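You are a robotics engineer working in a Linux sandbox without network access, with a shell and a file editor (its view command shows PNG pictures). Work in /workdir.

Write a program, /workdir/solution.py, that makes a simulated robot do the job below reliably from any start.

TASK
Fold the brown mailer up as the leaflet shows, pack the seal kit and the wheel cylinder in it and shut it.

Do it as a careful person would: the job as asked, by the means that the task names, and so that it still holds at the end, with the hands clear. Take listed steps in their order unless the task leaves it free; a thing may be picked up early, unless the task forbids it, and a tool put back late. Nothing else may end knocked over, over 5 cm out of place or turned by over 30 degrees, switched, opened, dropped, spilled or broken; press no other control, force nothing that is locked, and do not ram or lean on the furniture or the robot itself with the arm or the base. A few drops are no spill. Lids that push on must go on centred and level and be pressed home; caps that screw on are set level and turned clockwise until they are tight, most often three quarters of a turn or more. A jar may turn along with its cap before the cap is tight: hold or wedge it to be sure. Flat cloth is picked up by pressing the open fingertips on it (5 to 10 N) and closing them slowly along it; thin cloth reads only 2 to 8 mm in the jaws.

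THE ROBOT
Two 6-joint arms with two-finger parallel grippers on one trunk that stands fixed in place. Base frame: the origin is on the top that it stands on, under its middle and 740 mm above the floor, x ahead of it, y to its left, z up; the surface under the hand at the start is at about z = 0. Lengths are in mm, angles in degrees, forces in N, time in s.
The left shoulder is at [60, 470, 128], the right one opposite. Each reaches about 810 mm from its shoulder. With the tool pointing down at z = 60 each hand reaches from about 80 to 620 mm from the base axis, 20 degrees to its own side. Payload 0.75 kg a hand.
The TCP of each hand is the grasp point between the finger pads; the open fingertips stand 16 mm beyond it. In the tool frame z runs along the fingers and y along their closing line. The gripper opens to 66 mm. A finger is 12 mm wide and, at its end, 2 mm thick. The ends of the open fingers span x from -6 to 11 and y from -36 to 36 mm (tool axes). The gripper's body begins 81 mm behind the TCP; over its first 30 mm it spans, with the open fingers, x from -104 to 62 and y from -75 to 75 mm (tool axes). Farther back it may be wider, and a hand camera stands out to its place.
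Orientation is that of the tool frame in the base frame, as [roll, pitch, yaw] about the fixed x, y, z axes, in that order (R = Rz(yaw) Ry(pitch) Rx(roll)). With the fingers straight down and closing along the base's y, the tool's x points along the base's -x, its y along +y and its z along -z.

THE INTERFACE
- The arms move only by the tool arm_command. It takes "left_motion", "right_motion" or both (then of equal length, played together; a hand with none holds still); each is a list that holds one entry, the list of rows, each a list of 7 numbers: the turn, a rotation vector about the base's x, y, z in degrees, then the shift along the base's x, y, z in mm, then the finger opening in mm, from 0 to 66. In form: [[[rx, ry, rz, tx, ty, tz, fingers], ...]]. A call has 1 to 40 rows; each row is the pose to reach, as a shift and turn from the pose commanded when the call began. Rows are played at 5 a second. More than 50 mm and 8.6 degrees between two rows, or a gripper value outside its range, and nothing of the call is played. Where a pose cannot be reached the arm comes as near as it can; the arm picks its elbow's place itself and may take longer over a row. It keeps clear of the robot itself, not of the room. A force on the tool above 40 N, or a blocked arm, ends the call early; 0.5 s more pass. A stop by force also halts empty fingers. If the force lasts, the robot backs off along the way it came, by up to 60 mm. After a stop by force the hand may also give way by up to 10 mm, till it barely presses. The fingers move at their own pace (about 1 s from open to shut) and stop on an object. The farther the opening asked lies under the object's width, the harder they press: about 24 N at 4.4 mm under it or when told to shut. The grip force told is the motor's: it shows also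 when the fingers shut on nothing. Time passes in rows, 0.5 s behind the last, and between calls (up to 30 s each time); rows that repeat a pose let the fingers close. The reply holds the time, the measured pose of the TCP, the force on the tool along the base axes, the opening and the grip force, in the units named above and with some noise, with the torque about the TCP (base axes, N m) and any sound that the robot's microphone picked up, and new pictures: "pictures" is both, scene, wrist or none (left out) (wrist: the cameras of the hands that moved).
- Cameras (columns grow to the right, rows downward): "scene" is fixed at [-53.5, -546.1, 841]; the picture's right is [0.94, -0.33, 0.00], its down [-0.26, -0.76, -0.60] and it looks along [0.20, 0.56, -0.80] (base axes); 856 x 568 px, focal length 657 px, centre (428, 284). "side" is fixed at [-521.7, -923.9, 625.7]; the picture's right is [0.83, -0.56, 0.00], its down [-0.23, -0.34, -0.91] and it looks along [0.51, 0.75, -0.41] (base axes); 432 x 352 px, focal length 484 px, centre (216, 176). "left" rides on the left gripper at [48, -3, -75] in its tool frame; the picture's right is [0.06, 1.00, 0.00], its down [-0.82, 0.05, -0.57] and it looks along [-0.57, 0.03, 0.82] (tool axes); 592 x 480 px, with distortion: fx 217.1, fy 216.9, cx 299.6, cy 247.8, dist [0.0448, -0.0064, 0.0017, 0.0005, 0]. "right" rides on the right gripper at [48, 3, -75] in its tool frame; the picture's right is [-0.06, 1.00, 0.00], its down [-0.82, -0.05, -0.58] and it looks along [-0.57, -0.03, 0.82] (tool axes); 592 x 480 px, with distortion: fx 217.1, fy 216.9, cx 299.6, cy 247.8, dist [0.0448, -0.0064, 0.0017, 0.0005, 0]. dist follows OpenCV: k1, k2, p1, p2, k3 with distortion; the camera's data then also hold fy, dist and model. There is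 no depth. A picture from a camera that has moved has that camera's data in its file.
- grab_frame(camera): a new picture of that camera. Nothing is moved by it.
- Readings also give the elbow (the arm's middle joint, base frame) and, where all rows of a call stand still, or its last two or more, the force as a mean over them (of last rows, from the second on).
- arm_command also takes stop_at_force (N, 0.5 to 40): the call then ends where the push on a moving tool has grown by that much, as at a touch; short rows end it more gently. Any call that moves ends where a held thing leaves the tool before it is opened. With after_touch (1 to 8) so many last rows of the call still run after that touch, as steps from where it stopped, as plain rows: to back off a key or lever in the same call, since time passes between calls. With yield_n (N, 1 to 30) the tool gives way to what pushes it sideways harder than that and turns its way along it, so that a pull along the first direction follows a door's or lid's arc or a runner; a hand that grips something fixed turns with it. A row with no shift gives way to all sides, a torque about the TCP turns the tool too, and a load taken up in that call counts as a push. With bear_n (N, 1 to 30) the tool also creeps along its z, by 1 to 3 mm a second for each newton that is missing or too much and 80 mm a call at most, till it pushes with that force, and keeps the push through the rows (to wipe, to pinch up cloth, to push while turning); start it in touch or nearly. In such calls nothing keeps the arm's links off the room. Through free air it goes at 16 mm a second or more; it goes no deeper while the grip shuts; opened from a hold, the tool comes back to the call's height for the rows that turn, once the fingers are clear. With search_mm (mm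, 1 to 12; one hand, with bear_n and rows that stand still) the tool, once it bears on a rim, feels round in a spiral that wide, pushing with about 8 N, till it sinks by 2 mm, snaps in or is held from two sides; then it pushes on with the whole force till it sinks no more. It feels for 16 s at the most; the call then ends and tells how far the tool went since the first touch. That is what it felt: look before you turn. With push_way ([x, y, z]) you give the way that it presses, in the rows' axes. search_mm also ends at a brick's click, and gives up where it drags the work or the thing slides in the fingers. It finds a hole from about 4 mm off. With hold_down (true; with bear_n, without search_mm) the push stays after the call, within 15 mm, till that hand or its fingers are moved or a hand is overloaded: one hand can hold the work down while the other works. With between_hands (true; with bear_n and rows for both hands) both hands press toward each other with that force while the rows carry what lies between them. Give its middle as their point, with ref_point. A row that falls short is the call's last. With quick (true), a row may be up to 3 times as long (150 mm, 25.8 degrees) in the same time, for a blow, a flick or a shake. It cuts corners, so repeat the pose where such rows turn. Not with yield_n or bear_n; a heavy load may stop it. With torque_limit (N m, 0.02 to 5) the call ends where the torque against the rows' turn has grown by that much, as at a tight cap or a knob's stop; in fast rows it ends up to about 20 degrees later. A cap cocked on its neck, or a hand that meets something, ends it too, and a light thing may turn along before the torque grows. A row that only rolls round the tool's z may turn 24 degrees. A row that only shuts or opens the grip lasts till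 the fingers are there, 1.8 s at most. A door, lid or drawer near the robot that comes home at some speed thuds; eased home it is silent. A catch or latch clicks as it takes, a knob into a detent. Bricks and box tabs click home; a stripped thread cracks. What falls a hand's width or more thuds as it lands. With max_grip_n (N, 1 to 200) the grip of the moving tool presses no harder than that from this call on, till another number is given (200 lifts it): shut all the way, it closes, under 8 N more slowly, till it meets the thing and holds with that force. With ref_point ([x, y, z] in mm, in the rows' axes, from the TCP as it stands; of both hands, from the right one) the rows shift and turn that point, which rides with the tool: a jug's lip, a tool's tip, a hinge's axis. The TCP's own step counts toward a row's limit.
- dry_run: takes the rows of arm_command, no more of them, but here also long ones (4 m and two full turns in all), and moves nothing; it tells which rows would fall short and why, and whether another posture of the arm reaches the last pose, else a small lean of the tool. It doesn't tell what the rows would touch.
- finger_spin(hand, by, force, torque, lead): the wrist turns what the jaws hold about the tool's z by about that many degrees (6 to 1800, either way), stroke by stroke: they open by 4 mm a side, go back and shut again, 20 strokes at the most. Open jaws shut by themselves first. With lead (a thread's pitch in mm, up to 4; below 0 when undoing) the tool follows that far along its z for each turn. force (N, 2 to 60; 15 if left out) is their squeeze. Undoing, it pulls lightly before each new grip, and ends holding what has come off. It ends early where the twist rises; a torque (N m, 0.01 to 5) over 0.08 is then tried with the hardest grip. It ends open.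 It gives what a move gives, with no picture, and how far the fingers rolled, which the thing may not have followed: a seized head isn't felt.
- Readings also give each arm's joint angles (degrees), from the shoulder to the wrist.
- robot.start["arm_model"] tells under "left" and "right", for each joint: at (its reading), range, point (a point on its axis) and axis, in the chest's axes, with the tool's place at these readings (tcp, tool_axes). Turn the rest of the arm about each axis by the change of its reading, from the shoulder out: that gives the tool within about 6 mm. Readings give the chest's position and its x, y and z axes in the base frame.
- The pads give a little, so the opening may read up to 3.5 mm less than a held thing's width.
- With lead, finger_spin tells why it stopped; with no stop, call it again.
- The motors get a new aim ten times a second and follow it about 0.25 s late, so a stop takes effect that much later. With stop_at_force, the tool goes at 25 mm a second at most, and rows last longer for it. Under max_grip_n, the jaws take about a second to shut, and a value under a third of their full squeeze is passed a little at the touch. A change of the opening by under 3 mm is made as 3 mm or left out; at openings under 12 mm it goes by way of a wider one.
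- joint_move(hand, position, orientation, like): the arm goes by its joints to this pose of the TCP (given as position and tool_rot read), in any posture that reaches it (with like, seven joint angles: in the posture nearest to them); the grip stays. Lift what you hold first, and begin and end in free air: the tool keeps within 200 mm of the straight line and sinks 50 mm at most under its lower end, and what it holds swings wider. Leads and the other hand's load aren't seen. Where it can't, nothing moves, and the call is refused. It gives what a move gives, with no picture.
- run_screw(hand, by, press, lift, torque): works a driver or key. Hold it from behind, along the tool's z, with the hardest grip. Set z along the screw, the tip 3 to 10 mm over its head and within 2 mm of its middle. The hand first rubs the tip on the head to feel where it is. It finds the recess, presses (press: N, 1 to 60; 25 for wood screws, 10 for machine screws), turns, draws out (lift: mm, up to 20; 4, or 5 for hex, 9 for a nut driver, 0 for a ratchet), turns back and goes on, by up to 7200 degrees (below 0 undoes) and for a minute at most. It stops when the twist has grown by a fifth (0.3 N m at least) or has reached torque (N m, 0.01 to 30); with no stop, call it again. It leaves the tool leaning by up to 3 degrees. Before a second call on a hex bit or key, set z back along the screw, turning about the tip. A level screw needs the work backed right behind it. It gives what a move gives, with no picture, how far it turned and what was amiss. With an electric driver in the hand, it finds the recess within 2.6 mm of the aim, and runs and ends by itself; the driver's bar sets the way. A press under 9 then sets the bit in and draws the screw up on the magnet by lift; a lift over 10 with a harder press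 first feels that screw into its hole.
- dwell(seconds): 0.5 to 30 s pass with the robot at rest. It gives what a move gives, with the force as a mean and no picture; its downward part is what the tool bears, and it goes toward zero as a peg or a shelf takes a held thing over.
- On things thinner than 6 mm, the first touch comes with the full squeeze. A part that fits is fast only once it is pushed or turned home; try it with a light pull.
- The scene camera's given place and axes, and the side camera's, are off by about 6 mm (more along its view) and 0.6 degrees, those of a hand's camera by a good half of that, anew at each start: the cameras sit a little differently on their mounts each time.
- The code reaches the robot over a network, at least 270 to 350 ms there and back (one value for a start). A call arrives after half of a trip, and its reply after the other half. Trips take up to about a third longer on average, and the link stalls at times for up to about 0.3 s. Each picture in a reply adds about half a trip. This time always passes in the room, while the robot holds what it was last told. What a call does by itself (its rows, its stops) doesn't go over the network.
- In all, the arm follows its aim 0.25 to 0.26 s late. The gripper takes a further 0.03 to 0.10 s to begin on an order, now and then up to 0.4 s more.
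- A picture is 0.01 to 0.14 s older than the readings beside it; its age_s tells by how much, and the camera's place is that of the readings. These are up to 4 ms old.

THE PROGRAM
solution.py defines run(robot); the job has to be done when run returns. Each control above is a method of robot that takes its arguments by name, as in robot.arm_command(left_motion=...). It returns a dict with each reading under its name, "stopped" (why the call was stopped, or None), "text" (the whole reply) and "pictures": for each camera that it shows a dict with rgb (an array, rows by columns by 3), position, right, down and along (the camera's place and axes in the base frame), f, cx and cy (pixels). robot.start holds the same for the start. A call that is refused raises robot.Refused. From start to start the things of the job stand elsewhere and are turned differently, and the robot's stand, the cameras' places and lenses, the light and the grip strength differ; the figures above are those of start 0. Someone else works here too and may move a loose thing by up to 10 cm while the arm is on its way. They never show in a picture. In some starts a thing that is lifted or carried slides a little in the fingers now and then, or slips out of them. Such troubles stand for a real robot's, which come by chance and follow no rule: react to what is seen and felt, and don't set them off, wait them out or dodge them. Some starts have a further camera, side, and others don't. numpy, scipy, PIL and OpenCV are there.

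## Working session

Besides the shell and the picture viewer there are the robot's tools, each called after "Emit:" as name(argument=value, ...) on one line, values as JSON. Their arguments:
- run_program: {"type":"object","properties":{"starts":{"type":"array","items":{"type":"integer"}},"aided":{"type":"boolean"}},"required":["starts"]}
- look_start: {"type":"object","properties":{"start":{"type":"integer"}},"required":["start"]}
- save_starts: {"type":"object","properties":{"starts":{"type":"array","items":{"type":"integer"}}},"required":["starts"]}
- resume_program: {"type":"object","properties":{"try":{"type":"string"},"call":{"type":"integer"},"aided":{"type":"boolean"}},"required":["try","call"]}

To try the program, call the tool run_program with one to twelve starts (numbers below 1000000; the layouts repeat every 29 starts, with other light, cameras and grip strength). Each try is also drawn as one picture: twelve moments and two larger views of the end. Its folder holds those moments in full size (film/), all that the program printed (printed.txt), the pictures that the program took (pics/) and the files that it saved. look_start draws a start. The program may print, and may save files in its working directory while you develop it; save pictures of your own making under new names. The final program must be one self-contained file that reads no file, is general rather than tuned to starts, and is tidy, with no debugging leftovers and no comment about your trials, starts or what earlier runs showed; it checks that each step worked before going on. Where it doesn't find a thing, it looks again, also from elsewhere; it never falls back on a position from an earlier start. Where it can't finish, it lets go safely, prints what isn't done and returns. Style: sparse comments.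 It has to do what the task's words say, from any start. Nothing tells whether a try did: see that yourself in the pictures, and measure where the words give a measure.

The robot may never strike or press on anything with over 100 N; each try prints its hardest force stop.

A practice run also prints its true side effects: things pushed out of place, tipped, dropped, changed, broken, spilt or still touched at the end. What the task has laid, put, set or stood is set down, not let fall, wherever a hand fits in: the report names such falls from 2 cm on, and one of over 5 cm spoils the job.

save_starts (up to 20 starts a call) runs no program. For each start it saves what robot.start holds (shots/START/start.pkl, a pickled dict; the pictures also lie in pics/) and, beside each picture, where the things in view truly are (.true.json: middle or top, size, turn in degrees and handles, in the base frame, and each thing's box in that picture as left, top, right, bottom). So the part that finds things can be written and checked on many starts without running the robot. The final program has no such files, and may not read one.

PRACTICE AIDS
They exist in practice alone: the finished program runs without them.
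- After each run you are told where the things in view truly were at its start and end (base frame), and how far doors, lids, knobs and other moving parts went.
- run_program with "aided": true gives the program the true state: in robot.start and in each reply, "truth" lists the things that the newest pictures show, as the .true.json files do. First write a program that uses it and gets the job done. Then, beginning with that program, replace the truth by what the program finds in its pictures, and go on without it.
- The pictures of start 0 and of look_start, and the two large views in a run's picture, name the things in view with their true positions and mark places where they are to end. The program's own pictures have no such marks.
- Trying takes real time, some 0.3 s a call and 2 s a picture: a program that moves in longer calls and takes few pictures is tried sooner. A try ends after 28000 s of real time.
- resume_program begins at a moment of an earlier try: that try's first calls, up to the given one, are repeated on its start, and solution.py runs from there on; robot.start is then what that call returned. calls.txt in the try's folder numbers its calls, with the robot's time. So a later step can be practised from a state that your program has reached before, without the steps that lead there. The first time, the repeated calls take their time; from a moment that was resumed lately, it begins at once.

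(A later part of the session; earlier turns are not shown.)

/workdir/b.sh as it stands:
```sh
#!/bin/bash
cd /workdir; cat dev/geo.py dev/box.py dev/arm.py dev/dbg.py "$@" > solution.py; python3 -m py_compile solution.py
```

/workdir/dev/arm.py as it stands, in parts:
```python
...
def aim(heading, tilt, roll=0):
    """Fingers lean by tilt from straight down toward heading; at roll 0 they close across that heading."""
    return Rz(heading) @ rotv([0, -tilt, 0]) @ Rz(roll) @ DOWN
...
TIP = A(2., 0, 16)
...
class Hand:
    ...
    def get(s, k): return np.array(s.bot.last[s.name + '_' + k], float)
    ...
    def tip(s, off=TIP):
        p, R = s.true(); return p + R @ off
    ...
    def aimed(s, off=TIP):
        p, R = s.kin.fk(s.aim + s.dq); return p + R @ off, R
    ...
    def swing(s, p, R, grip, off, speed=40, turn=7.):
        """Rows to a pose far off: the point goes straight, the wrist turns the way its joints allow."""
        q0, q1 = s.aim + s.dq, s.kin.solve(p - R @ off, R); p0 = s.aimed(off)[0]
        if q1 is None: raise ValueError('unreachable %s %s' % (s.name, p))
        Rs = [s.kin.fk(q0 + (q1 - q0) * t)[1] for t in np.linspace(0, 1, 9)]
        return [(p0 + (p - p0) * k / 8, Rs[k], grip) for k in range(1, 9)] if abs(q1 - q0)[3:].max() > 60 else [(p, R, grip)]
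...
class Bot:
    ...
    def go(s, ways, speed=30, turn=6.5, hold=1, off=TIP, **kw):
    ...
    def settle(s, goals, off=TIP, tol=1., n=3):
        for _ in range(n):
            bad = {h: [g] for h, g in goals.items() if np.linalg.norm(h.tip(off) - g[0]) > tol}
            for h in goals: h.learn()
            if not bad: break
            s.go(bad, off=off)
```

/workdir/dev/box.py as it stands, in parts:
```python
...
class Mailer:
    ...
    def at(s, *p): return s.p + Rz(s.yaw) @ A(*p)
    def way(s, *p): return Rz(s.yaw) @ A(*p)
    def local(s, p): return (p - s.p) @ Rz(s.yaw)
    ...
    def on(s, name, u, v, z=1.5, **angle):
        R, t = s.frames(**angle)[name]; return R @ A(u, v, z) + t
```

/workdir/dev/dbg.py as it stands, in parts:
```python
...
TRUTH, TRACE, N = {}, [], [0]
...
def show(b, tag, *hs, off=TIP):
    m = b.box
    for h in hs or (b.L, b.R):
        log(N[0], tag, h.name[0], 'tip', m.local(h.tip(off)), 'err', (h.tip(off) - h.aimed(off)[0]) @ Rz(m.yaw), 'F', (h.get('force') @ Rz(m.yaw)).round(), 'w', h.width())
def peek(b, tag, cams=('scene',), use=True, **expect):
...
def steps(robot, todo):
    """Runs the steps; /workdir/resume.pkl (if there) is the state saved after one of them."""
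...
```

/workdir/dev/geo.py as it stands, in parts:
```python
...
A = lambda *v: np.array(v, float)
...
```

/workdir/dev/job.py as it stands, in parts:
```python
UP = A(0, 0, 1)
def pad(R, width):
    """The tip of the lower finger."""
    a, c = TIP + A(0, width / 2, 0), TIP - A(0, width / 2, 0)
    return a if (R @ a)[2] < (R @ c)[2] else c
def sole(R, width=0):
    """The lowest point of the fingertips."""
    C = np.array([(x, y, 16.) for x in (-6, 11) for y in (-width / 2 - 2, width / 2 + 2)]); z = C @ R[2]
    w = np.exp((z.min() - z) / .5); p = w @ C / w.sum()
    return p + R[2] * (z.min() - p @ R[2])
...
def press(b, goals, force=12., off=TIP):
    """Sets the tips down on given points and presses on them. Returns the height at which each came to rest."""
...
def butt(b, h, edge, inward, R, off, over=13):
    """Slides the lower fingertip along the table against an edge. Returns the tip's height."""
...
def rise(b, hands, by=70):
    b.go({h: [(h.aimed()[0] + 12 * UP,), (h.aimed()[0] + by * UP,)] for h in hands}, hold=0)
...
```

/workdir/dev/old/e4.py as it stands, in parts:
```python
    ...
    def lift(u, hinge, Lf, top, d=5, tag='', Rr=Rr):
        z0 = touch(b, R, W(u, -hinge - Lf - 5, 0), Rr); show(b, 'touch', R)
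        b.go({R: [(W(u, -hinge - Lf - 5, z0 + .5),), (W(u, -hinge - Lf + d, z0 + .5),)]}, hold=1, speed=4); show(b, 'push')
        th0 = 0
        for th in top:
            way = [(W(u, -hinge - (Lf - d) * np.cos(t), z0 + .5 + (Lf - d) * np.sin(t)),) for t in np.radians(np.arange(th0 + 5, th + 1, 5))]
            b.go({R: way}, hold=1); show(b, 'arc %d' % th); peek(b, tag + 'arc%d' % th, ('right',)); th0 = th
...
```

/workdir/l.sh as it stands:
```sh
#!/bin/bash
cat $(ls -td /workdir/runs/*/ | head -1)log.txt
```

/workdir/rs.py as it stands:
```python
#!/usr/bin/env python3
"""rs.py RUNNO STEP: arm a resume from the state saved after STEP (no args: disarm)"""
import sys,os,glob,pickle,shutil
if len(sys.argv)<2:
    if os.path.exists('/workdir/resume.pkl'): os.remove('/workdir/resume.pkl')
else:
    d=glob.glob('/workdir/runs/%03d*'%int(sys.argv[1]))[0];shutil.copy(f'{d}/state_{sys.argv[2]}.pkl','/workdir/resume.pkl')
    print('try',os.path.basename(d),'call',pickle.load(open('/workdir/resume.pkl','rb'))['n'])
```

Emit:
resume_program(try="018_start0", call=11, aided=true)

```text
start 0: the program ran to its end; ended at 330 s after 216 calls; force stops 0; side effects: parcel flap is still touched; picture: runs/020_start0/film.png
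truly, at the start (base frame, mm): brown mailer middle [159.0, 145.0, 2.0], turned -79.0 degrees; seal kit middle [77.0, -302.0, 20.0], turned 164.0 degrees; brown mailer inside top [163.0, 146.0, 3.0], turned -79.0 degrees; wheel cylinder middle [104.0, -210.0, 25.0], turned 164.0 degrees; brown mailer right lid wing middle [341.0, 77.0, 2.0], turned to 0.0 degrees (shut 90.0, open 0.0); brown mailer right back ear middle [260.0, 55.0, 2.0], turned to 0.0 degrees (shut 90.0, open 0.0); brown mailer lid middle [322.0, 176.0, 2.0], turned to -0.0 degrees (shut 90.0, open 0.0); brown mailer tuck flap middle [399.0, 191.0, 2.0], turned to -0.0 degrees (shut 90.0, open 0.0); brown mailer back wall middle [241.0, 161.0, 2.0], turned to -0.0 degrees (shut 90.0, open 0.0); blue shorts middle [345.0, -374.0, 33.0], its own corners (two of the hem, then the upper outer ends) [[337.0, -426.0, 1.0], [454.0, -421.0, 1.0], [468.0, -313.0, 3.0], [319.0, -286.0, 3.0]], the middle of its top edge [424.0, -358.0, 1.0], 18% lying open; box leaflet middle [577.0, 127.0, 133.0], turned -96.0 degrees; brown mailer right outer wall middle [182.0, 26.0, 2.0], turned to -0.0 degrees (shut 90.0, open 0.0); brown mailer right wall top middle [188.0, -9.0, 2.0], turned to -0.0 degrees (shut 90.0, open 0.0); brown mailer right inner wall middle [195.0, -43.0, 2.0], turned to -0.0 degrees (shut 90.0, open 0.0); brown mailer left lid wing middle [303.0, 275.0, 2.0], turned to 0.0 degrees (shut 90.0, open 0.0); brown mailer left back ear middle [220.0, 266.0, 2.0], turned to 0.0 degrees (shut 90.0, open 0.0)
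truly, at the end (base frame, mm): brown mailer middle [-139.0, 74.0, -2.0], turned -75.0 degrees; seal kit middle [75.0, -325.0, 20.0], turned 173.0 degrees; brown mailer inside top [-135.0, 75.0, 0.0], turned -75.0 degrees; wheel cylinder middle [87.0, -232.0, 25.0], turned 172.0 degrees; brown mailer tuck flap middle [97.0, 140.0, 2.0], turned to -0.0 degrees (shut 90.0, open 0.0); brown mailer lid middle [22.0, 119.0, 2.0], turned to -1.6 degrees (shut 90.0, open 0.0); brown mailer right lid wing middle [48.0, 21.0, 3.0], turned to 0.2 degrees (shut 90.0, open 0.0); brown mailer left lid wing middle [-6.0, 216.0, 2.0], turned to 0.5 degrees (shut 90.0, open 0.0); brown mailer back wall middle [-58.0, 97.0, 1.0], turned to -1.1 degrees (shut 90.0, open 0.0); brown mailer right back ear middle [-31.0, -8.0, 2.0], turned to 0.5 degrees (shut 90.0, open 0.0); brown mailer left back ear middle [-88.0, 200.0, 1.0], turned to 0.6 degrees (shut 90.0, open 0.0); brown mailer right outer wall middle [-107.0, -43.0, -1.0], turned to 0.3 degrees (shut 90.0, open 0.0); brown mailer left outer wall middle [-171.0, 191.0, -3.0], turned to -0.8 degrees (shut 90.0, open 0.0); brown mailer right wall top middle [-97.0, -77.0, 0.0], turned to -0.0 degrees (shut 90.0, open 0.0); brown mailer left wall top middle [-181.0, 225.0, -4.0], turned to -0.1 degrees (shut 90.0, open 0.0); brown mailer right inner wall middle [-88.0, -111.0, 0.0], turned to -0.0 degrees (shut 90.0, open 0.0)
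truly, parts that move: brown mailer right lid wing turns from 90 (shut) to 0 (open) degrees: 0 at the start, 0 to 0.2 on the way, 0.2 at the end; brown mailer right back ear turns from 90 (shut) to 0 (open) degrees: 0 at the start, 0 to 0.6 on the way, 0.5 at the end; brown mailer lid turns from 90 (shut) to 0 (open) degrees: -0 at the start, -1.6 to 5.1 on the way, -1.6 at the end; brown mailer tuck flap turns from 90 (shut) to 0 (open) degrees: -0 at the start, -0 to 11.2 on the way, -0 at the end; brown mailer back wall turns from 90 (shut) to 0 (open) degrees: -0 at the start, -1.1 to 6.3 on the way, -1.1 at the end; brown mailer right outer wall turns from 90 (shut) to 0 (open) degrees: -0 at the start, -0 to 0.4 on the way, 0.3 at the end; brown mailer right wall top turns from 90 (shut) to 0 (open) degrees: -0 at the start, -0.1 to 0.2 on the way, -0 at the end; brown mailer right inner wall turns from 90 (shut) to 0 (open) degrees: -0 at the start, -0 to -0 on the way, -0 at the end
```

```bash
cd /workdir && ./l.sh
```

```text
== trials
  press r z 3.9 give 0.91 pen 11.7 F [-0.5  3.  12. ]
17 held t 30.4 ([134.0, 148.0, 2.0], 43.0, 0) 
tilt 36 over 16 speed 3.5 f 5 | z -0.3 [270.3  -2.5   0. ] [0.0, 0.0, -0.0] [268.8  -2.3  13.9] [0.8, 2.7, 1.7] moved [11. -2.]
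tilt 36 over 24 speed 3.5 f 5 | z -0.5 [262.6  -3.    0.2] [2.2, 2.4, 1.3] [251.8  -3.7  13.8] [6.2, 5.0, 1.4] moved [0. 0.]
tilt 36 over 24 speed 7 f 5 | z -0.3 [255.5  -0.9   0. ] [3.6, 3.2, 1.4] [250.8  -2.2  13.8] [6.3, 5.1, 1.4] moved [0. 0.]
tilt 36 over 24 speed 3.5 f 2 | z -0.0 [253.6  -0.1   0.1] [3.9, 3.5, 1.3] [252.2  -1.6  15.8] [6.3, 5.1, 1.4] moved [-1. -1.]
tilt 36 over 24 speed 3.5 f 9 | z -0.4 [262.4  -2.4   0.1] [2.7, 2.9, 1.4] [252.3  -4.   14.1] [6.1, 4.9, 1.4] moved [0. 0.]
tilt 44 over 16 speed 3.5 f 5 | z -0.2 [272.3  -0.8   0.4] [0.0, 0.0, 1.1] [269.2  -2.8  14.9] [1.7, 3.1, 1.1] moved [ 9. -0.]
tilt 44 over 24 speed 3.5 f 5 | z -0.1 [265.2  -0.6   0. ] [0.0, 0.1, 0.8] [261.9  -1.3  14.3] [1.5, 3.2, 0.8] moved [24. -2.]
tilt 44 over 24 speed 7 f 5 | z 0.1 [264.1  -3.2   0.4] [0.0, -0.0, 0.4] [260.   -1.5  15. ] [0.1, 4.8, 1.9] moved [26. -1.]
tilt 44 over 24 speed 3.5 f 2 | z -0.3 [265.3  -4.7   0.3] [0.0, 0.1, 0.7] [259.   -3.   13.4] [-0.0, 4.7, 1.4] moved [26. -1.]
tilt 44 over 24 speed 3.5 f 9 | z -0.0 [261.6  -3.8   0.4] [-0.0, 0.5, 0.0] [260.7  -0.1  12.3] [-0.0, 4.0, 2.1] moved [27. -1.]
tilt 52 over 16 speed 3.5 f 5 | z -0.3 [275.   -2.4   0.4] [-0.0, 0.1, 1.0] [272.7  -2.5  11.9] [-0.0, 3.6, 3.1] moved [0. 0.]
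tilt 52 over 24 speed 3.5 f 5 | z -0.1 [267.7  -4.8   0.6] [-0.0, 0.0, 1.0] [259.   -1.1  10.4] [-0.0, 0.3, 10.0] moved [25. -4.]
tilt 52 over 24 speed 7 f 5 | z -0.1 [266.2  -5.5   0.9] [0.0, 0.1, 0.0] [260.2  -0.4  11.9] [-0.0, 0.0, 11.2] moved [23. -5.]
tilt 52 over 24 speed 3.5 f 2 | z 0.1 [269.9  -3.7   0.6] [-0.0, 0.0, 0.0] [260.9  -1.   11. ] [-0.0, 0.0, 10.3] moved [18.  2.]
tilt 52 over 24 speed 3.5 f 9 | z 0.3 [267.   -3.5   0.9] [-0.0, 0.0, 0.0] [260.2   0.1  10.3] [-0.0, -0.0, 9.3] moved [22.  2.]
tilt 58 over 16 speed 3.5 f 5 | z 0.3 [271.5  -3.9   0.8] [-0.0, -0.0, 0.1] [269.3  -1.9  11.5] [-0.0, -0.0, 10.6] moved [ 6. -7.]
tilt 58 over 24 speed 3.5 f 5 | z 0.2 [263.7  -7.    1. ] [-0.0, -0.0, 0.1] [263.7  -2.7   9.9] [-0.0, -0.0, 8.9] moved [ 21. -26.]
tilt 58 over 24 speed 7 f 5 | z 0.4 [263.4  -8.    1.2] [-0.2, -0.1, 0.0] [263.2   2.5   3.3] [-0.4, -0.1, 0.1] moved [ 24. -33.]
tilt 58 over 24 speed 3.5 f 2 | z 0.3 [272.4   0.1   1. ] [-0.5, -0.1, 0.0] [266.6   4.9   3.6] [-0.6, -0.1, 0.0] moved [ 9. -6.]
tilt 58 over 24 speed 3.5 f 9 | z 0.4 [272.1   1.2   0.6] [-0.9, -0.4, 0.0] [268.2   4.9   3. ] [-1.0, -0.5, 0.1] moved [17. -1.]
```

```bash
cd /workdir
cat > dev/x1.py <<'E'
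def trials(b):
    m, L, R = b.box, b.L, b.R
    global log
    Rr = m.aim(32, 33, -100); Rl = m.aim(180, 22, 90); off = pad(Rl, 66); home = m.p.copy()
    b.go({R: R.swing(m.at(-20, 0, 70), Rr, 0, TIP), L: [(L.aimed(off)[0] + 50 * UP,)] + L.swing(m.at(282, 0, 90), Rl, 66, off)}, off={L: off, R: TIP})
    say, log = log, lambda *a: None
    for tilt, roll, head in [(t, 90, 0) for t in (20, 26, 31, 36, 40)] + [(31, 80, 0), (31, 100, 0), (31, 90, 15), (31, 90, -15), (31, -90, 0)]:
      for over, speed, f in ((26, 3.5, 3), (26, 3.5, 7)):
        press(b, {R: (m.at(0, 0, 3), Rr)}, 15); peek(b, 'held', ('left',))
        if np.linalg.norm(m.p - home) > 6:
            b.go({R: [(R.aimed()[0] + home - m.p,)]}, speed=8); peek(b, 'held', ('left',))
        Rl = m.aim(180 + head, tilt, roll); off = sole(Rl, 66)
        b.go({L: L.swing(m.at(292, 0, 30), Rl, 66, off)}, off=off, hold=0)
        z = press(b, {L: (m.at(282, 0, 0), Rl)}, f, off)[L]; deep = L.aimed(off)[0][2] - 1; p0 = m.p
        b.go({L: [(m.at(274 - over, 0, deep),)]}, off=off, speed=speed); t0 = m.local(L.tip(off))
        peek(b, 'in', ('left',)); a0 = [TRUTH.get(k, {}).get('now') for k in ('back', 'lid', 'tuck')]
        b.go({L: [(m.at(274 - over, 0, z + 4),), (m.at(274 - over, 0, z + 14),)]}, off=off, speed=4); t1 = m.local(L.tip(off))
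        peek(b, 'lift', ('left',)); a = [TRUTH.get(k, {}).get('now') for k in ('back', 'lid', 'tuck')]
        say('tilt', tilt, roll, head, 'f', f, '| z %.1f' % z, t0, a0, t1, a, 'moved', m.local(p0)[:2].round())
        b.go({L: [(m.at(292, 0, 14),)]}, off=off, speed=10, hold=0); rise(b, [R], 30); peek(b, 'up', ('left',))
def run(robot): steps(robot, [(f.__name__, f) for f in (start, turn1, trials)])
E
./b.sh dev/job.py dev/x1.py; OWN=1 ./mock.py 0 | tail -4
```

```text
up rfix:23(rail/polefoot)
mock ok
left [  6. -26. 108. -13.  49. -59.] [106.  21. 141.  40.  81. 134.] maxstep [7. 5. 4. 4. 8. 6.]
right [ 74.  24.  71. -16.  27.  66.] [ 87.  46.  91.   8.  38. 127.] maxstep [2. 4. 2. 3. 2. 8.]
```

Emit:
resume_program(try="018_start0", call=11, aided=true)

```text
start 0: the program crashed; ended at 190 s after 121 calls; force stops 0; side effects: none; picture: runs/021_start0/film.png
truly, at the start (base frame, mm): brown mailer middle [159.0, 145.0, 2.0], turned -79.0 degrees; seal kit middle [77.0, -302.0, 20.0], turned 164.0 degrees; brown mailer inside top [163.0, 146.0, 3.0], turned -79.0 degrees; wheel cylinder middle [104.0, -210.0, 25.0], turned 164.0 degrees; brown mailer right lid wing middle [341.0, 77.0, 2.0], turned to 0.0 degrees (shut 90.0, open 0.0); brown mailer right back ear middle [260.0, 55.0, 2.0], turned to 0.0 degrees (shut 90.0, open 0.0); brown mailer lid middle [322.0, 176.0, 2.0], turned to -0.0 degrees (shut 90.0, open 0.0); brown mailer tuck flap middle [399.0, 191.0, 2.0], turned to -0.0 degrees (shut 90.0, open 0.0); brown mailer back wall middle [241.0, 161.0, 2.0], turned to -0.0 degrees (shut 90.0, open 0.0); blue shorts middle [345.0, -374.0, 33.0], its own corners (two of the hem, then the upper outer ends) [[337.0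, -426.0, 1.0], [454.0, -421.0, 1.0], [468.0, -313.0, 3.0], [319.0, -286.0, 3.0]], the middle of its top edge [424.0, -358.0, 1.0], 18% lying open; box leaflet middle [577.0, 127.0, 133.0], turned -96.0 degrees; brown mailer right outer wall middle [182.0, 26.0, 2.0], turned to -0.0 degrees (shut 90.0, open 0.0); brown mailer right wall top middle [188.0, -9.0, 2.0], turned to -0.0 degrees (shut 90.0, open 0.0); brown mailer right inner wall middle [195.0, -43.0, 2.0], turned to -0.0 degrees (shut 90.0, open 0.0); brown mailer left lid wing middle [303.0, 275.0, 2.0], turned to 0.0 degrees (shut 90.0, open 0.0); brown mailer left back ear middle [220.0, 266.0, 2.0], turned to 0.0 degrees (shut 90.0, open 0.0)
truly, at the end (base frame, mm): brown mailer middle [-48.0, 2.0, 2.0], turned -36.0 degrees; seal kit middle [77.0, -302.0, 20.0], turned 164.0 degrees; brown mailer inside top [-45.0, 6.0, 3.0], turned -36.0 degrees; wheel cylinder middle [104.0, -210.0, 25.0], turned 164.0 degrees; brown mailer tuck flap middle [95.0, 201.0, 2.0], turned to -0.0 degrees (shut 90.0, open 0.0); brown mailer lid middle [50.0, 137.0, 2.0], turned to 0.0 degrees (shut 90.0, open 0.0); brown mailer back wall middle [2.0, 71.0, 2.0], turned to -0.0 degrees (shut 90.0, open 0.0); brown mailer right back ear middle [88.0, 7.0, 2.0], turned to 0.4 degrees (shut 90.0, open 0.0); brown mailer left lid wing middle [-33.0, 196.0, 2.0], turned to 0.2 degrees (shut 90.0, open 0.0); brown mailer right lid wing middle [131.0, 78.0, 2.0], turned to 0.0 degrees (shut 90.0, open 0.0); brown mailer right outer wall middle [51.0, -68.0, 2.0], turned to 0.1 degrees (shut 90.0, open 0.0); brown mailer right wall top middle [80.0, -89.0, 2.0], turned to 0.0 degrees (shut 90.0, open 0.0); brown mailer left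 back ear middle [-87.0, 132.0, 2.0], turned to 0.1 degrees (shut 90.0, open 0.0); brown mailer right inner wall middle [108.0, -110.0, 2.0], turned to -0.0 degrees (shut 90.0, open 0.0); brown mailer front wall middle [-96.0, -66.0, 2.0], turned to 0.3 degrees (shut 90.0, open 0.0); brown mailer right front ear middle [-8.0, -128.0, 2.0], turned to 0.3 degrees (shut 90.0, open 0.0)
truly, parts that move: brown mailer right lid wing turns from 90 (shut) to 0 (open) degrees: 0 at the start, 0 to 0.1 on the way, 0 at the end; brown mailer right back ear turns from 90 (shut) to 0 (open) degrees: 0 at the start, 0 to 0.4 on the way, 0.4 at the end; brown mailer lid turns from 90 (shut) to 0 (open) degrees: -0 at the start, -0.1 to 3.2 on the way, 0 at the end; brown mailer tuck flap turns from 90 (shut) to 0 (open) degrees: -0 at the start, -0.1 to 0.7 on the way, -0 at the end; brown mailer back wall turns from 90 (shut) to 0 (open) degrees: -0 at the start, -0 to 1.7 on the way, -0 at the end; brown mailer right outer wall turns from 90 (shut) to 0 (open) degrees: -0 at the start, -0 to 0.3 on the way, 0.1 at the end; brown mailer right wall top turns from 90 (shut) to 0 (open) degrees: -0 at the start, -0.2 to 0.2 on the way, 0 at the end; brown mailer right inner wall turns from 90 (shut) to 0 (open) degrees: -0 at the start, -0 to -0 on the way, -0 at the end
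Traceback (most recent call last):
  File "solution.py", line 388, in run
    def run(robot): steps(robot, [(f.__name__, f) for f in (start, turn1, trials)])
                    ~~~~~^^^^^^^^^^^^^^^^^^^^^^^^^^^^^^^^^^^^^^^^^^^^^^^^^^^^^^^^^^
  File "solution.py", line 289, in steps
    log('==', name); f(b)
                     ~^^^
  File "solution.py", line 376, in trials
    press(b, {R: (m.at(0, 0, 3), Rr)}, 15); peek(b, 'held', ('left',))
    ~~~~~^^^^^^^^^^^^^^^^^^^^^^^^^^^^^^^^^
  File "solution.py", line 311, in press
    b.go({h: [(at(h, 26), goals[h][1]), (at(h, 14),)] for h in goals}, off=off, speed=14, hold=0)
    ~~~~^^^^^^^^^^^^^^^^^^^^^^^^^^^^^^^^^^^^^^^^^^^^^^^^^^^^^^^^^^^^^^^^^^^^^^^^^^^^^^^^^^^^^^^^^
  File "solution.py", line 254, in _traced
    r = _go(s, ways, *a, **k)
  File "solution.py", line 222, in go
    r = s.call('arm_command', **{h.name + '_motion': h.play(v[i:i + 40]) for h, v in rows.items()}, **kw)
  File "solution.py", line 248, in _logged
    N[0] += 1; r = _call(s, name, **a); take(r)
                   ~~~~~^^^^^^^^^^^^^^
  File "solution.py", line 214, in call
    r = getattr(s.r, name)(**a)
Refused: row 1 steps farther than a row can; nothing moved
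```

```bash
cd /workdir && ./l.sh
```

```text
== trials
tilt 20 90 0 f 3 | z -0.3 [262.7  -2.6   0.3] [0.1, -0.1, -0.1] [260.4  -3.7  14.8] [1.3, 3.2, 0.7] moved [29. -4.]
tilt 20 90 0 f 7 | z 0.1 [263.1  -2.1   0.2] [0.0, 0.0, 0.5] [257.1  -2.4  15.2] [1.7, 2.9, 0.5] moved [32. -1.]
tilt 26 90 0 f 3 | z -0.2 [255.1  -3.8   0.1] [0.0, 0.0, 0.0] [247.7  -0.7  11.6] [-0.0, 0.0, -0.0] moved [43. -1.]
tilt 26 90 0 f 7 | z 0.2 [254.2  -2.9   0.5] [-0.0, 0.0, -0.0] [247.8  -0.3  12.4] [-0.0, 0.0, -0.0] moved [52.  1.]
tilt 31 90 0 f 3 | z 0.2 [251.9  -2.5   0.6] [-0.0, 0.0, -0.0] [248.4   0.   13.3] [-0.0, 0.0, -0.0] moved [48. -0.]
tilt 31 90 0 f 7 | z 0.5 [254.4  -2.5   0.9] [-0.0, 0.0, -0.0] [246.7  -0.1  13.4] [-0.0, 0.0, -0.0] moved [ 52. -18.]
```

```bash
cd /workdir && python3 - <<'E'
import pickle,glob,numpy as np
np.set_printoptions(precision=1,suppress=True,linewidth=200)
for f in sorted(glob.glob('runs/021*/[0-9]*.pkl'))[:16]:
    r,last=pickle.load(open(f,'rb'))
    t=[x for x in r['truth'] if x['name']=='brown mailer']
    print(f[-22:],t and (t[0]['centre'],t[0]['yaw']),last['right_position'],last['right_force'],last['left_position'],last['left_force'])
E
```

```text
art0/017_held_left.pkl ([134.0, 149.0, 2.0], -47.0) [130.5, 143.3, 20.7] [-1.3, 1.0, 13.3] [328.7, 322.9, 117.5] [-6.4, 0.6, -0.2]
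start0/024_in_left.pkl ([122.0, 142.0, 2.0], -48.0) [125.7, 143.9, 20.8] [-3.9, -6.0, 12.5] [309.4, 306.4, 29.6] [19.9, 8.1, 2.2]
art0/026_lift_left.pkl ([110.0, 133.0, 2.0], -49.0) [123.0, 144.2, 21.1] [-4.1, -7.1, 12.4] [299.7, 293.3, 44.4] [8.5, 7.5, -8.0]
start0/029_up_left.pkl ([112.0, 131.0, 2.0], -49.0) [128.5, 139.0, 33.4] [0.2, -1.7, -7.7] [316.3, 304.4, 45.9] [-9.6, 2.3, -0.3]
art0/035_held_left.pkl ([112.0, 134.0, 2.0], -49.0) [110.4, 129.1, 20.8] [-1.0, -8.1, 11.6] [317.5, 304.3, 46.2] [-5.2, 1.2, 0.7]
art0/037_held_left.pkl ([126.0, 148.0, 2.0], -49.0) [125.7, 143.1, 20.9] [-4.4, -17.5, 8.4] [317.7, 304.3, 46.2] [-4.5, 1.3, 1.1]
start0/045_in_left.pkl ([115.0, 140.0, 2.0], -49.0) [124.8, 144.1, 20.9] [-3.9, -8.0, 8.1] [306.8, 299.7, 29.4] [19.5, 6.0, 0.8]
art0/047_lift_left.pkl ([101.0, 128.0, 2.0], -49.0) [124.4, 144.3, 20.9] [-3.9, -6.6, 9.2] [291.9, 287.1, 44.9] [7.9, 6.4, -8.8]
start0/050_up_left.pkl ([103.0, 126.0, 2.0], -49.0) [131.5, 137.1, 33.1] [-0.4, -1.0, -8.7] [305.2, 298.8, 45.5] [-10.4, 2.3, 0.2]
art0/055_held_left.pkl ([103.0, 126.0, 2.0], -49.0) [100.1, 118.8, 21.5] [1.5, 1.0, 5.4] [306.2, 298.8, 45.7] [-6.2, 1.2, 1.7]
art0/057_held_left.pkl ([105.0, 128.0, 2.0], -49.0) [130.2, 140.2, 21.6] [-2.0, -18.6, 1.6] [306.4, 298.8, 45.7] [-5.1, 0.9, 1.3]
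start0/065_in_left.pkl ([88.0, 114.0, 2.0], -50.0) [130.2, 141.4, 21.6] [-1.2, -8.6, 5.1] [285.1, 274.5, 33.7] [12.8, 0.1, 3.1]
art0/067_lift_left.pkl ([72.0, 100.0, 2.0], -49.0) [129.8, 141.6, 21.5] [-1.5, -6.1, 2.1] [264.2, 254.2, 45.8] [0.1, 0.1, -10.0]
start0/070_up_left.pkl ([72.0, 99.0, 2.0], -49.0) [131.7, 139.2, 49.2] [-0.6, -1.0, -8.1] [278.9, 271.2, 47.8] [-9.0, 3.2, 0.3]
art0/076_held_left.pkl ([72.0, 99.0, 2.0], -49.0) [81.5, 100.4, 56.0] [0.5, 15.0, -3.1] [280.1, 271.1, 47.8] [-4.9, 1.5, 1.9]
art0/078_held_left.pkl ([72.0, 99.0, 2.0], -49.0) [147.4, 160.3, 74.1] [-2.7, -20.6, -0.7] [279.9, 271.0, 47.9] [-3.8, 1.3, 2.1]
```

```bash
cd /workdir && ./rs.py
cat > dev/x1.py <<'E'
def trials(b):
    m, L, R = b.box, b.L, b.R
    global log
    Rh = m.aim(-90, 15, 0); Rs = m.aim(90, 22, -90); off = pad(Rs, 66); home = m.p.copy()
    b.go({L: L.swing(m.at(0, -40, 70), Rh, 0, TIP), R: R.swing(m.at(0, -240, 120), Rs, 66, off)}, off={R: off, L: TIP})
    press(b, {L: (m.at(0, -40, 3), Rh)}, 20); peek(b, 'held', ('scene',)); show(b, 'held', L)
    say, log = log, lambda *a: None
    for tilt, roll, head in [(t, -90, 0) for t in (36, 31, 26, 40, 44)] + [(34, -80, 0), (34, -100, 0), (34, -90, 15), (34, -90, -15), (34, -80, -15), (34, -100, 15)]:
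      for f in (3, 8):
        Rs = m.aim(90 + head, tilt, roll); off = sole(Rs, 66)
        b.go({R: R.swing(m.at(25, -241, 30), Rs, 66, off)}, off=off, hold=0)
        z = press(b, {R: (m.at(25, -231, 0), Rs)}, f, off)[R]; deep = R.aimed(off)[0][2] - 1; p0 = m.p; out = []
        for over in (0, 8, 12, 16, 20, 24):
            b.go({R: [(m.at(25, -223 + over, deep),)]}, off=off, speed=3.5); t0 = m.local(R.tip(off)); out.append('%.1f/%.1f/%.0f' % (t0[1] + 223, t0[2], R.get('force') @ m.way(0, -1, 0)))
            if t0[1] + 223 > 9: break
        peek(b, 'in', ('right',)); a0 = [TRUTH.get(k, {}).get('now') for k in ('outerR', 'topR', 'innerR')]
        say('tilt', tilt, roll, head, 'f', f, '| z %.1f' % z, *out, a0, 'moved', m.local(p0)[:2].round())
        b.go({R: [(m.at(25, -241, deep),), (m.at(25, -241, 14),)]}, off=off, speed=10, hold=0); peek(b, 'up', ('right',))
        if np.linalg.norm(m.p - home) > 50: return
def run(robot): steps(robot, [(f.__name__, f) for f in (start, trials)])
E
./b.sh dev/job.py dev/x1.py; OWN=1 ./mock.py 0 | tail -5
```

```text
in rbox:-2(finger/innerR)
up 
mock ok
left [ 55.   0.  61.   0.  29. -11.] [ 72.  23. 125.   8.  94.  50.] maxstep [1. 3. 6. 2. 4. 4.]
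right [ 44. -12.  85. -11.   3. -18.] [ 67.  19. 127.  81.  86.  82.] maxstep [ 3.  4.  5. 15.  8. 16.]
```

Emit:
run_program(starts=[0], aided=true)

```text
start 0: the program ran to its end; ended at 75 s after 56 calls; force stops 1, the hardest at 40 N; side effects: parcel right side is still touched; picture: runs/022_start0/film.png
truly, at the start (base frame, mm): brown mailer middle [159.0, 145.0, 2.0], turned -79.0 degrees; seal kit middle [77.0, -302.0, 20.0], turned 164.0 degrees; brown mailer inside top [163.0, 146.0, 3.0], turned -79.0 degrees; wheel cylinder middle [104.0, -210.0, 25.0], turned 164.0 degrees; brown mailer right lid wing middle [341.0, 77.0, 2.0], turned to 0.0 degrees (shut 90.0, open 0.0); brown mailer right back ear middle [260.0, 55.0, 2.0], turned to 0.0 degrees (shut 90.0, open 0.0); brown mailer lid middle [322.0, 176.0, 2.0], turned to -0.0 degrees (shut 90.0, open 0.0); brown mailer tuck flap middle [399.0, 191.0, 2.0], turned to -0.0 degrees (shut 90.0, open 0.0); brown mailer back wall middle [241.0, 161.0, 2.0], turned to -0.0 degrees (shut 90.0, open 0.0); blue shorts middle [345.0, -374.0, 33.0], its own corners (two of the hem, then the upper outer ends) [[337.0, -426.0, 1.0], [454.0, -421.0, 1.0], [468.0, -313.0, 3.0], [319.0, -286.0, 3.0]], the middle of its top edge [424.0, -358.0, 1.0], 18% lying open; box leaflet middle [577.0, 127.0, 133.0], turned -96.0 degrees; brown mailer right outer wall middle [182.0, 26.0, 2.0], turned to -0.0 degrees (shut 90.0, open 0.0); brown mailer right wall top middle [188.0, -9.0, 2.0], turned to -0.0 degrees (shut 90.0, open 0.0); brown mailer right inner wall middle [195.0, -43.0, 2.0], turned to -0.0 degrees (shut 90.0, open 0.0); brown mailer left lid wing middle [303.0, 275.0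, 2.0], turned to 0.0 degrees (shut 90.0, open 0.0); brown mailer left back ear middle [220.0, 266.0, 2.0], turned to 0.0 degrees (shut 90.0, open 0.0)
truly, at the end (base frame, mm): brown mailer middle [139.0, 200.0, 2.0], turned -75.0 degrees; seal kit middle [77.0, -302.0, 20.0], turned 164.0 degrees; brown mailer inside top [143.0, 201.0, 3.0], turned -75.0 degrees; wheel cylinder middle [104.0, -210.0, 25.0], turned 164.0 degrees; brown mailer right outer wall middle [170.0, 83.0, 2.0], turned to -0.0 degrees (shut 90.0, open 0.0); brown mailer right inner wall middle [187.0, 14.0, 2.0], turned to -0.0 degrees (shut 90.0, open 0.0); brown mailer right wall top middle [179.0, 48.0, 2.0], turned to 0.1 degrees (shut 90.0, open 0.0); brown mailer right back ear middle [246.0, 116.0, 2.0], turned to 0.2 degrees (shut 90.0, open 0.0); brown mailer right front ear middle [86.0, 75.0, 2.0], turned to 0.0 degrees (shut 90.0, open 0.0); brown mailer back wall middle [221.0, 221.0, 2.0], turned to -0.0 degrees (shut 90.0, open 0.0); brown mailer front wall middle [58.0, 179.0, 2.0], turned to 0.2 degrees (shut 90.0, open 0.0); brown mailer right lid wing middle [325.0, 144.0, 2.0], turned to 0.0 degrees (shut 90.0, open 0.0); brown mailer lid middle [300.0, 242.0, 2.0], turned to 0.0 degrees (shut 90.0, open 0.0); brown mailer left outer wall middle [109.0, 317.0, 2.0], turned to 0.0 degrees (shut 90.0, open 0.0); brown mailer left back ear middle [192.0, 325.0, 2.0], turned to 0.0 degrees (shut 90.0, open 0.0); brown mailer left front ear middle [32.0, 283.0, 2.0], turned to 0.0 degrees (shut 90.0, open 0.0)
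truly, parts that move: brown mailer right lid wing turns from 90 (shut) to 0 (open) degrees: 0 at the start, 0 to 0 on the way, 0 at the end; brown mailer right back ear turns from 90 (shut) to 0 (open) degrees: 0 at the start, 0 to 0.3 on the way, 0.2 at the end; brown mailer lid turns from 90 (shut) to 0 (open) degrees: -0 at the start, -0 to -0 on the way, 0 at the end; brown mailer tuck flap turns from 90 (shut) to 0 (open) degrees: -0 at the start, -0 to -0 on the way, -0 at the end; brown mailer back wall turns from 90 (shut) to 0 (open) degrees: -0 at the start, -0 to -0 on the way, -0 at the end; brown mailer right outer wall turns from 90 (shut) to 0 (open) degrees: -0 at the start, -0 to 0.4 on the way, -0 at the end; brown mailer right wall top turns from 90 (shut) to 0 (open) degrees: -0 at the start, -0.4 to 0.1 on the way, 0.1 at the end; brown mailer right inner wall turns from 90 (shut) to 0 (open) degrees: -0 at the start, -0.4 to -0 on the way, -0 at the end
```

```bash
cd /workdir && ./l.sh
```

```text
== start
1 start t 0.0 ([159.0, 145.0, 2.0], 11.0, 0) 
== trials
  press l z 3.3 give 0.41 pen 8.3 F [-1.   1.5 21.3]
8 held t 12.2 ([159.0, 143.0, 2.0], 11.0, 0) 
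8 held l tip [  0.4 -41.1   5.6] err [ 0.1 -3.1  8.3] F [-1.  2. 21.] w 0.0
tilt 36 -90 0 f 3 | z 0.1 -1.4/0.4/15 0.5/0.4/29 1.6/0.2/32 3.1/0.3/-3 19.5/0.6/13 [0.0, 0.0, -0.0] moved [  1. -21.]
tilt 36 -90 0 f 8 | z 0.2 -1.5/0.3/16 9.5/0.5/11 [-0.0, 0.0, -0.0] moved [  2. -11.]
tilt 31 -90 0 f 3 | z 0.2 0.7/0.2/12 8.9/0.4/12 12.6/0.5/11 [0.0, 0.0, -0.0] moved [  1. -14.]
tilt 31 -90 0 f 8 | z 0.4 -1.8/0.4/16 8.8/0.5/11 12.0/0.4/12 [-0.0, 0.1, -0.0] moved [  1. -14.]
```

```bash
cd /workdir
cat > dev/x1.py <<'E'
def lift_tuck(b):
    m, L, R = b.box, b.L, b.R
    Rr = m.aim(32, 33, -100); Rl = m.aim(180, 22, 90); off = pad(Rl, 66)
    b.go({R: R.swing(m.at(-20, 0, 70), Rr, 0, TIP), L: [(L.aimed(off)[0] + 50 * UP,)] + L.swing(m.at(282, 0, 90), Rl, 66, off)}, off={L: off, R: TIP})
    press(b, {R: (m.at(-25, 0, 3), Rr)}, 16); show(b, 'held', R); peek(b, 'held', ('left',))
    z = butt(b, L, m.at(274, 0, 0), m.way(-1, 0, 0), Rl, off); show(b, 'hold', R)
    for way in (((261, 4), (260, 20)), ((256, 40),), ((250, 58),), ((242, 72),)):
        b.go({L: [(m.at(u, 0, w),) for u, w in way]}, off=off, speed=4); show(b, 'arc', L, off=off); peek(b, 'arc', ('left',), use=False)
    b.go({L: [(m.at(268, 0, 66),), (m.at(290, 0, 40),)]}, off=off, speed=8); peek(b, 'let', ('left', 'scene'), tuck=3, lid=9)
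def pull_lid(b):
    m, L, R = b.box, b.L, b.R
    Rl = m.aim(180, 45, 90); off = pad(Rl, 50)
    b.go({L: [(m.at(290, 0, 18), Rl, 50)]}, off=off); b.settle({L: (m.at(285, 0, 5), Rl)}, off=off)
    b.go({L: [(m.at(250, 0, 5),)]}, off=off, speed=8); show(b, 'under', L, off=off); peek(b, 'under', ('left',), use=False)
    def grip(back, lid, tuck):
        return m.on('tuck', 258, 0, back=back, lid=lid, tuck=tuck), m.aim(180, 90 - back - lid - tuck, 90)
    O = A(2, 0, 0)
    b.go({L: [(*grip(6, 16, 23), 8)]}, off=O, speed=4); b.go({L: [(None, None, 0)]}, hold=5); show(b, 'gripped', L, off=O); peek(b, 'gripped', ('left', 'scene'), use=False, back=6, lid=16, tuck=23)
    for way in (((20, 22, 14), (40, 22, 6)), ((60, 20, 0), (80, 18, -5)), ((80, 18, -25),), ((70, 5, -35),), ((80, -25, -10),), ((100, -45, 0),)):
        pts = [A(6, 16, 23)] if not hasattr(b, 'pts') else [b.pts]
        pts += [A(*w) for w in way]; b.pts = pts[-1]
        b.go({L: [grip(*(p + (q - p) * k / 5)) for p, q in zip(pts, pts[1:]) for k in range(1, 6)]}, off=O); show(b, 'pull', off=O)
        peek(b, 'pull%d_%d_%d' % way[-1], ('scene',), use=False, **dict(zip(('back', 'lid', 'tuck'), way[-1])))
    b.go({L: [(None, None, 40)]}, hold=4); p, Rl = L.aimed()
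    b.go({L: [(p - Rl[:, 2] * 50,)]}); peek(b, 'free')
def run(robot): steps(robot, [(f.__name__, f) for f in (start, turn1, lift_tuck, pull_lid)])
E
./b.sh dev/job.py dev/x1.py; ./rs.py 18 turn1; OWN=1 ./mock.py 0 | tail -15
```

```text
try 018_start0 call 11
arc rbox:-8(finger/front)
arc rbox:-8(finger/front)
let rbox:-8(finger/front)
under lbox:2(finger/tuck) rbox:-8(finger/front)
gripped lbox:-0(finger/tuck) rbox:-8(finger/front)
pull40_22_6 lbox:-0(finger/tuck) rbox:-8(finger/front)
pull80_18_-5 lbox:-0(finger/tuck) rbox:-8(finger/front)
pull80_18_-25 lbox:-0(finger/tuck) rbox:-8(finger/front)
pull70_5_-35 lbox:-0(finger/tuck) rbox:-8(finger/front)
pull80_-25_-10 lbox:-0(finger/tuck) rbox:-8(finger/front)
pull100_-45_0 lbox:-0(finger/tuck) rbox:-8(finger/front)
free rbox:-8(finger/front)
mock ok
left [  3. -26. 103. -13.  49. -56.] [106.  23. 141.  48.  93.  46.] maxstep [7. 4. 4. 4. 5. 6.]
right [ 74.  24.  77. -15.  24.  66.] [ 87.  39.  91.   8.  38. 128.] maxstep [2. 1. 2. 3. 2. 8.]
```

Emit:
resume_program(try="018_start0", call=11, aided=true)

```text
start 0: the program ran to its end; ended at 93 s after 48 calls; force stops 0; side effects: parcel is still touched; picture: runs/023_start0/film.png
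truly, at the start (base frame, mm): brown mailer middle [159.0, 145.0, 2.0], turned -79.0 degrees; seal kit middle [77.0, -302.0, 20.0], turned 164.0 degrees; brown mailer inside top [163.0, 146.0, 3.0], turned -79.0 degrees; wheel cylinder middle [104.0, -210.0, 25.0], turned 164.0 degrees; brown mailer right lid wing middle [341.0, 77.0, 2.0], turned to 0.0 degrees (shut 90.0, open 0.0); brown mailer right back ear middle [260.0, 55.0, 2.0], turned to 0.0 degrees (shut 90.0, open 0.0); brown mailer lid middle [322.0, 176.0, 2.0], turned to -0.0 degrees (shut 90.0, open 0.0); brown mailer tuck flap middle [399.0, 191.0, 2.0], turned to -0.0 degrees (shut 90.0, open 0.0); brown mailer back wall middle [241.0, 161.0, 2.0], turned to -0.0 degrees (shut 90.0, open 0.0); blue shorts middle [345.0, -374.0, 33.0], its own corners (two of the hem, then the upper outer ends) [[337.0, -426.0, 1.0], [454.0, -421.0, 1.0], [468.0, -313.0, 3.0], [319.0, -286.0, 3.0]], the middle of its top edge [424.0, -358.0, 1.0], 18% lying open; box leaflet middle [577.0, 127.0, 133.0], turned -96.0 degrees; brown mailer right outer wall middle [182.0, 26.0, 2.0], turned to -0.0 degrees (shut 90.0, open 0.0); brown mailer right wall top middle [188.0, -9.0, 2.0], turned to -0.0 degrees (shut 90.0, open 0.0); brown mailer right inner wall middle [195.0, -43.0, 2.0], turned to -0.0 degrees (shut 90.0, open 0.0); brown mailer left lid wing middle [303.0, 275.0, 2.0], turned to 0.0 degrees (shut 90.0, open 0.0); brown mailer left back ear middle [220.0, 266.0, 2.0], turned to 0.0 degrees (shut 90.0, open 0.0)
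truly, at the end (base frame, mm): brown mailer middle [134.0, 151.0, 2.0], turned -47.0 degrees; seal kit middle [77.0, -302.0, 20.0], turned 164.0 degrees; brown mailer inside top [137.0, 153.0, 3.0], turned -47.0 degrees; wheel cylinder middle [104.0, -210.0, 25.0], turned 164.0 degrees; brown mailer front wall middle [72.0, 94.0, 2.0], turned to 0.1 degrees (shut 90.0, open 0.0); brown mailer right front ear middle [146.0, 16.0, 2.0], turned to 0.1 degrees (shut 90.0, open 0.0); brown mailer back wall middle [196.0, 208.0, 2.0], turned to 0.1 degrees (shut 90.0, open 0.0); brown mailer right outer wall middle [216.0, 62.0, 2.0], turned to 0.0 degrees (shut 90.0, open 0.0); brown mailer left front ear middle [0.0, 174.0, 2.0], turned to 0.1 degrees (shut 90.0, open 0.0); brown mailer left outer wall middle [52.0, 240.0, 2.0], turned to 0.0 degrees (shut 90.0, open 0.0); brown mailer right back ear middle [268.0, 127.0, 2.0], turned to 0.1 degrees (shut 90.0, open 0.0); brown mailer right wall top middle [240.0, 35.0, 2.0], turned to 0.1 degrees (shut 90.0, open 0.0); brown mailer left back ear middle [122.0, 286.0, 2.0], turned to 0.0 degrees (shut 90.0, open 0.0); brown mailer left wall top middle [28.0, 266.0, 2.0], turned to 0.5 degrees (shut 90.0, open 0.0); brown mailer right inner wall middle [264.0, 9.0, 2.0], turned to -0.0 degrees (shut 90.0, open 0.0); brown mailer lid middle [257.0, 263.0, 2.0], turned to -0.2 degrees (shut 90.0, open 0.0)
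truly, parts that move: brown mailer right lid wing turns from 90 (shut) to 0 (open) degrees: 0 at the start, 0 to 0 on the way, 0 at the end; brown mailer right back ear turns from 90 (shut) to 0 (open) degrees: 0 at the start, 0 to 0.1 on the way, 0.1 at the end; brown mailer lid turns from 90 (shut) to 0 (open) degrees: -0 at the start, -0.2 to 4.8 on the way, -0.2 at the end; brown mailer tuck flap turns from 90 (shut) to 0 (open) degrees: -0 at the start, -0 to 2.1 on the way, 0.2 at the end; brown mailer back wall turns from 90 (shut) to 0 (open) degrees: -0 at the start, -0 to 1.5 on the way, 0.1 at the end; brown mailer right outer wall turns from 90 (shut) to 0 (open) degrees: -0 at the start, -0 to -0 on the way, 0 at the end; brown mailer right wall top turns from 90 (shut) to 0 (open) degrees: -0 at the start, -0 to 0.2 on the way, 0.1 at the end; brown mailer right inner wall turns from 90 (shut) to 0 (open) degrees: -0 at the start, -0 to -0 on the way, -0 at the end
```

```bash
cd /workdir && ./l.sh
```

```text
== lift_tuck
  press r z 3.7 give 0.87 pen 14.4 F [-0.5 -0.2 13.6]
17 held r tip [-20.2   1.7   5.5] err [ 4.8  1.7 14.4] F [-1.  0. 14.] w 0.0
18 held t 31.4 ([134.0, 150.0, 2.0], 43.0, 0) 
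  press l z -0.2 give 0.28 pen 2.3 F [ 2.9  0.8 15.6]
24 butt l tip [273.8  -1.7   0.8] err [12.8 -1.7  3.5] F [20. -6.  1.] w 65.9
24 hold r tip [-22.9  -1.    5.5] err [ 4.9  2.  14.3] F [-3. -2. 16.] w 0.0
25 arc l tip [272.8  -2.   22.2] err [12.8 -2.   2.2] F [13.  1. -8.] w 65.9
26 arc t 44.2 ([134.0, 150.0, 2.0], 43.0, 0) back=2 lid=5 tuck=2
27 arc l tip [257.6  -3.   41.8] err [ 1.6 -3.   1.8] F [ 2. -3. -7.] w 65.9
28 arc t 47.0 ([134.0, 150.0, 2.0], 43.0, 0) 
29 arc l tip [250.4  -2.8  59.4] err [ 0.4 -2.9  1.4] F [ 1. -1. -8.] w 65.9
30 arc t 49.5 ([134.0, 150.0, 2.0], 43.0, 0) 
31 arc l tip [243.1  -2.3  74. ] err [ 1.1 -2.3  2. ] F [ 2. -1. -8.] w 65.9
32 arc t 52.1 ([134.0, 150.0, 2.0], 43.0, 0) 
35 let t 55.4 ([134.0, 150.0, 2.0], 43.0, 0) 
== pull_lid
39 under l tip [250.2   0.8   4.7] err [ 0.2  0.8 -0.3] F [ 9. -9. -6.] w 49.7
40 under t 62.8 ([134.0, 150.0, 2.0], 43.0, 0) 
42 gripped l tip [238.1  -0.7  76.5] err [-0.1 -0.7  1.2] F [ 1. -1. -8.] w 0.0
44 gripped t 68.8 ([134.0, 150.0, 2.0], 43.0, 0) 
45 pull l tip [164.3   0.3 172. ] err [0.5 0.3 1.9] F [ 2. -2. -7.] w 0.0
45 pull r tip [-30.6  -5.2  18.7] err [ 4.6  2.4 14.1] F [-2. -2. 13.] w 0.0
46 pull40_22_6 t 72.9 ([134.0, 150.0, 2.0], 43.0, 0) 
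47 pull l tip [ 45.7   1.3 207.6] err [-1.   1.3  1.6] F [ 5.  9. -5.] w 0.0
47 pull r tip [-30.5  -5.1  18.7] err [ 4.6  2.4 14.1] F [-4. -2. 13.] w 0.0
48 pull80_18_-5 t 76.5 ([134.0, 151.0, 2.0], 43.0, 0) 
49 pull l tip [ 60.1   0.4 206.1] err [-1.1  0.4  1.9] F [ -3. -11.   5.] w 0.0
49 pull r tip [-30.5  -5.1  18.7] err [ 4.6  2.4 14.1] F [-2. -2. 13.] w 0.0
50 pull80_18_-25 t 79.1 ([134.0, 151.0, 2.0], 43.0, 0) 
51 pull l tip [131.    0.8 187.1] err [-0.6  0.8  1.4] F [-1. -0.  3.] w 0.0
51 pull r tip [-30.5  -5.1  18.7] err [ 4.6  2.4 14.1] F [-2. -1. 12.] w 0.0
52 pull70_5_-35 t 82.7 ([134.0, 151.0, 2.0], 43.0, 0) 
53 pull l tip [149.2  -0.5 178. ] err [-0.3 -0.5  1.3] F [-5.  8. -0.] w 0.0
53 pull r tip [-30.4  -5.   18.7] err [ 4.7  2.5 14.1] F [-3. -1. 13.] w 0.0
54 pull80_-25_-10 t 85.2 ([134.0, 151.0, 2.0], 43.0, 0) 
55 pull l tip [121.3  -0.9 183.6] err [-0.  -0.9  2.2] F [ 3. -2. -6.] w 0.0
55 pull r tip [-30.4  -5.1  18.7] err [ 4.8  2.5 14.1] F [-3. -2. 12.] w 0.0
56 pull100_-45_0 t 87.8 ([134.0, 151.0, 2.0], 43.0, 0) 
59 free t 92.2 ([134.0, 151.0, 2.0], 43.0, 0) 
```

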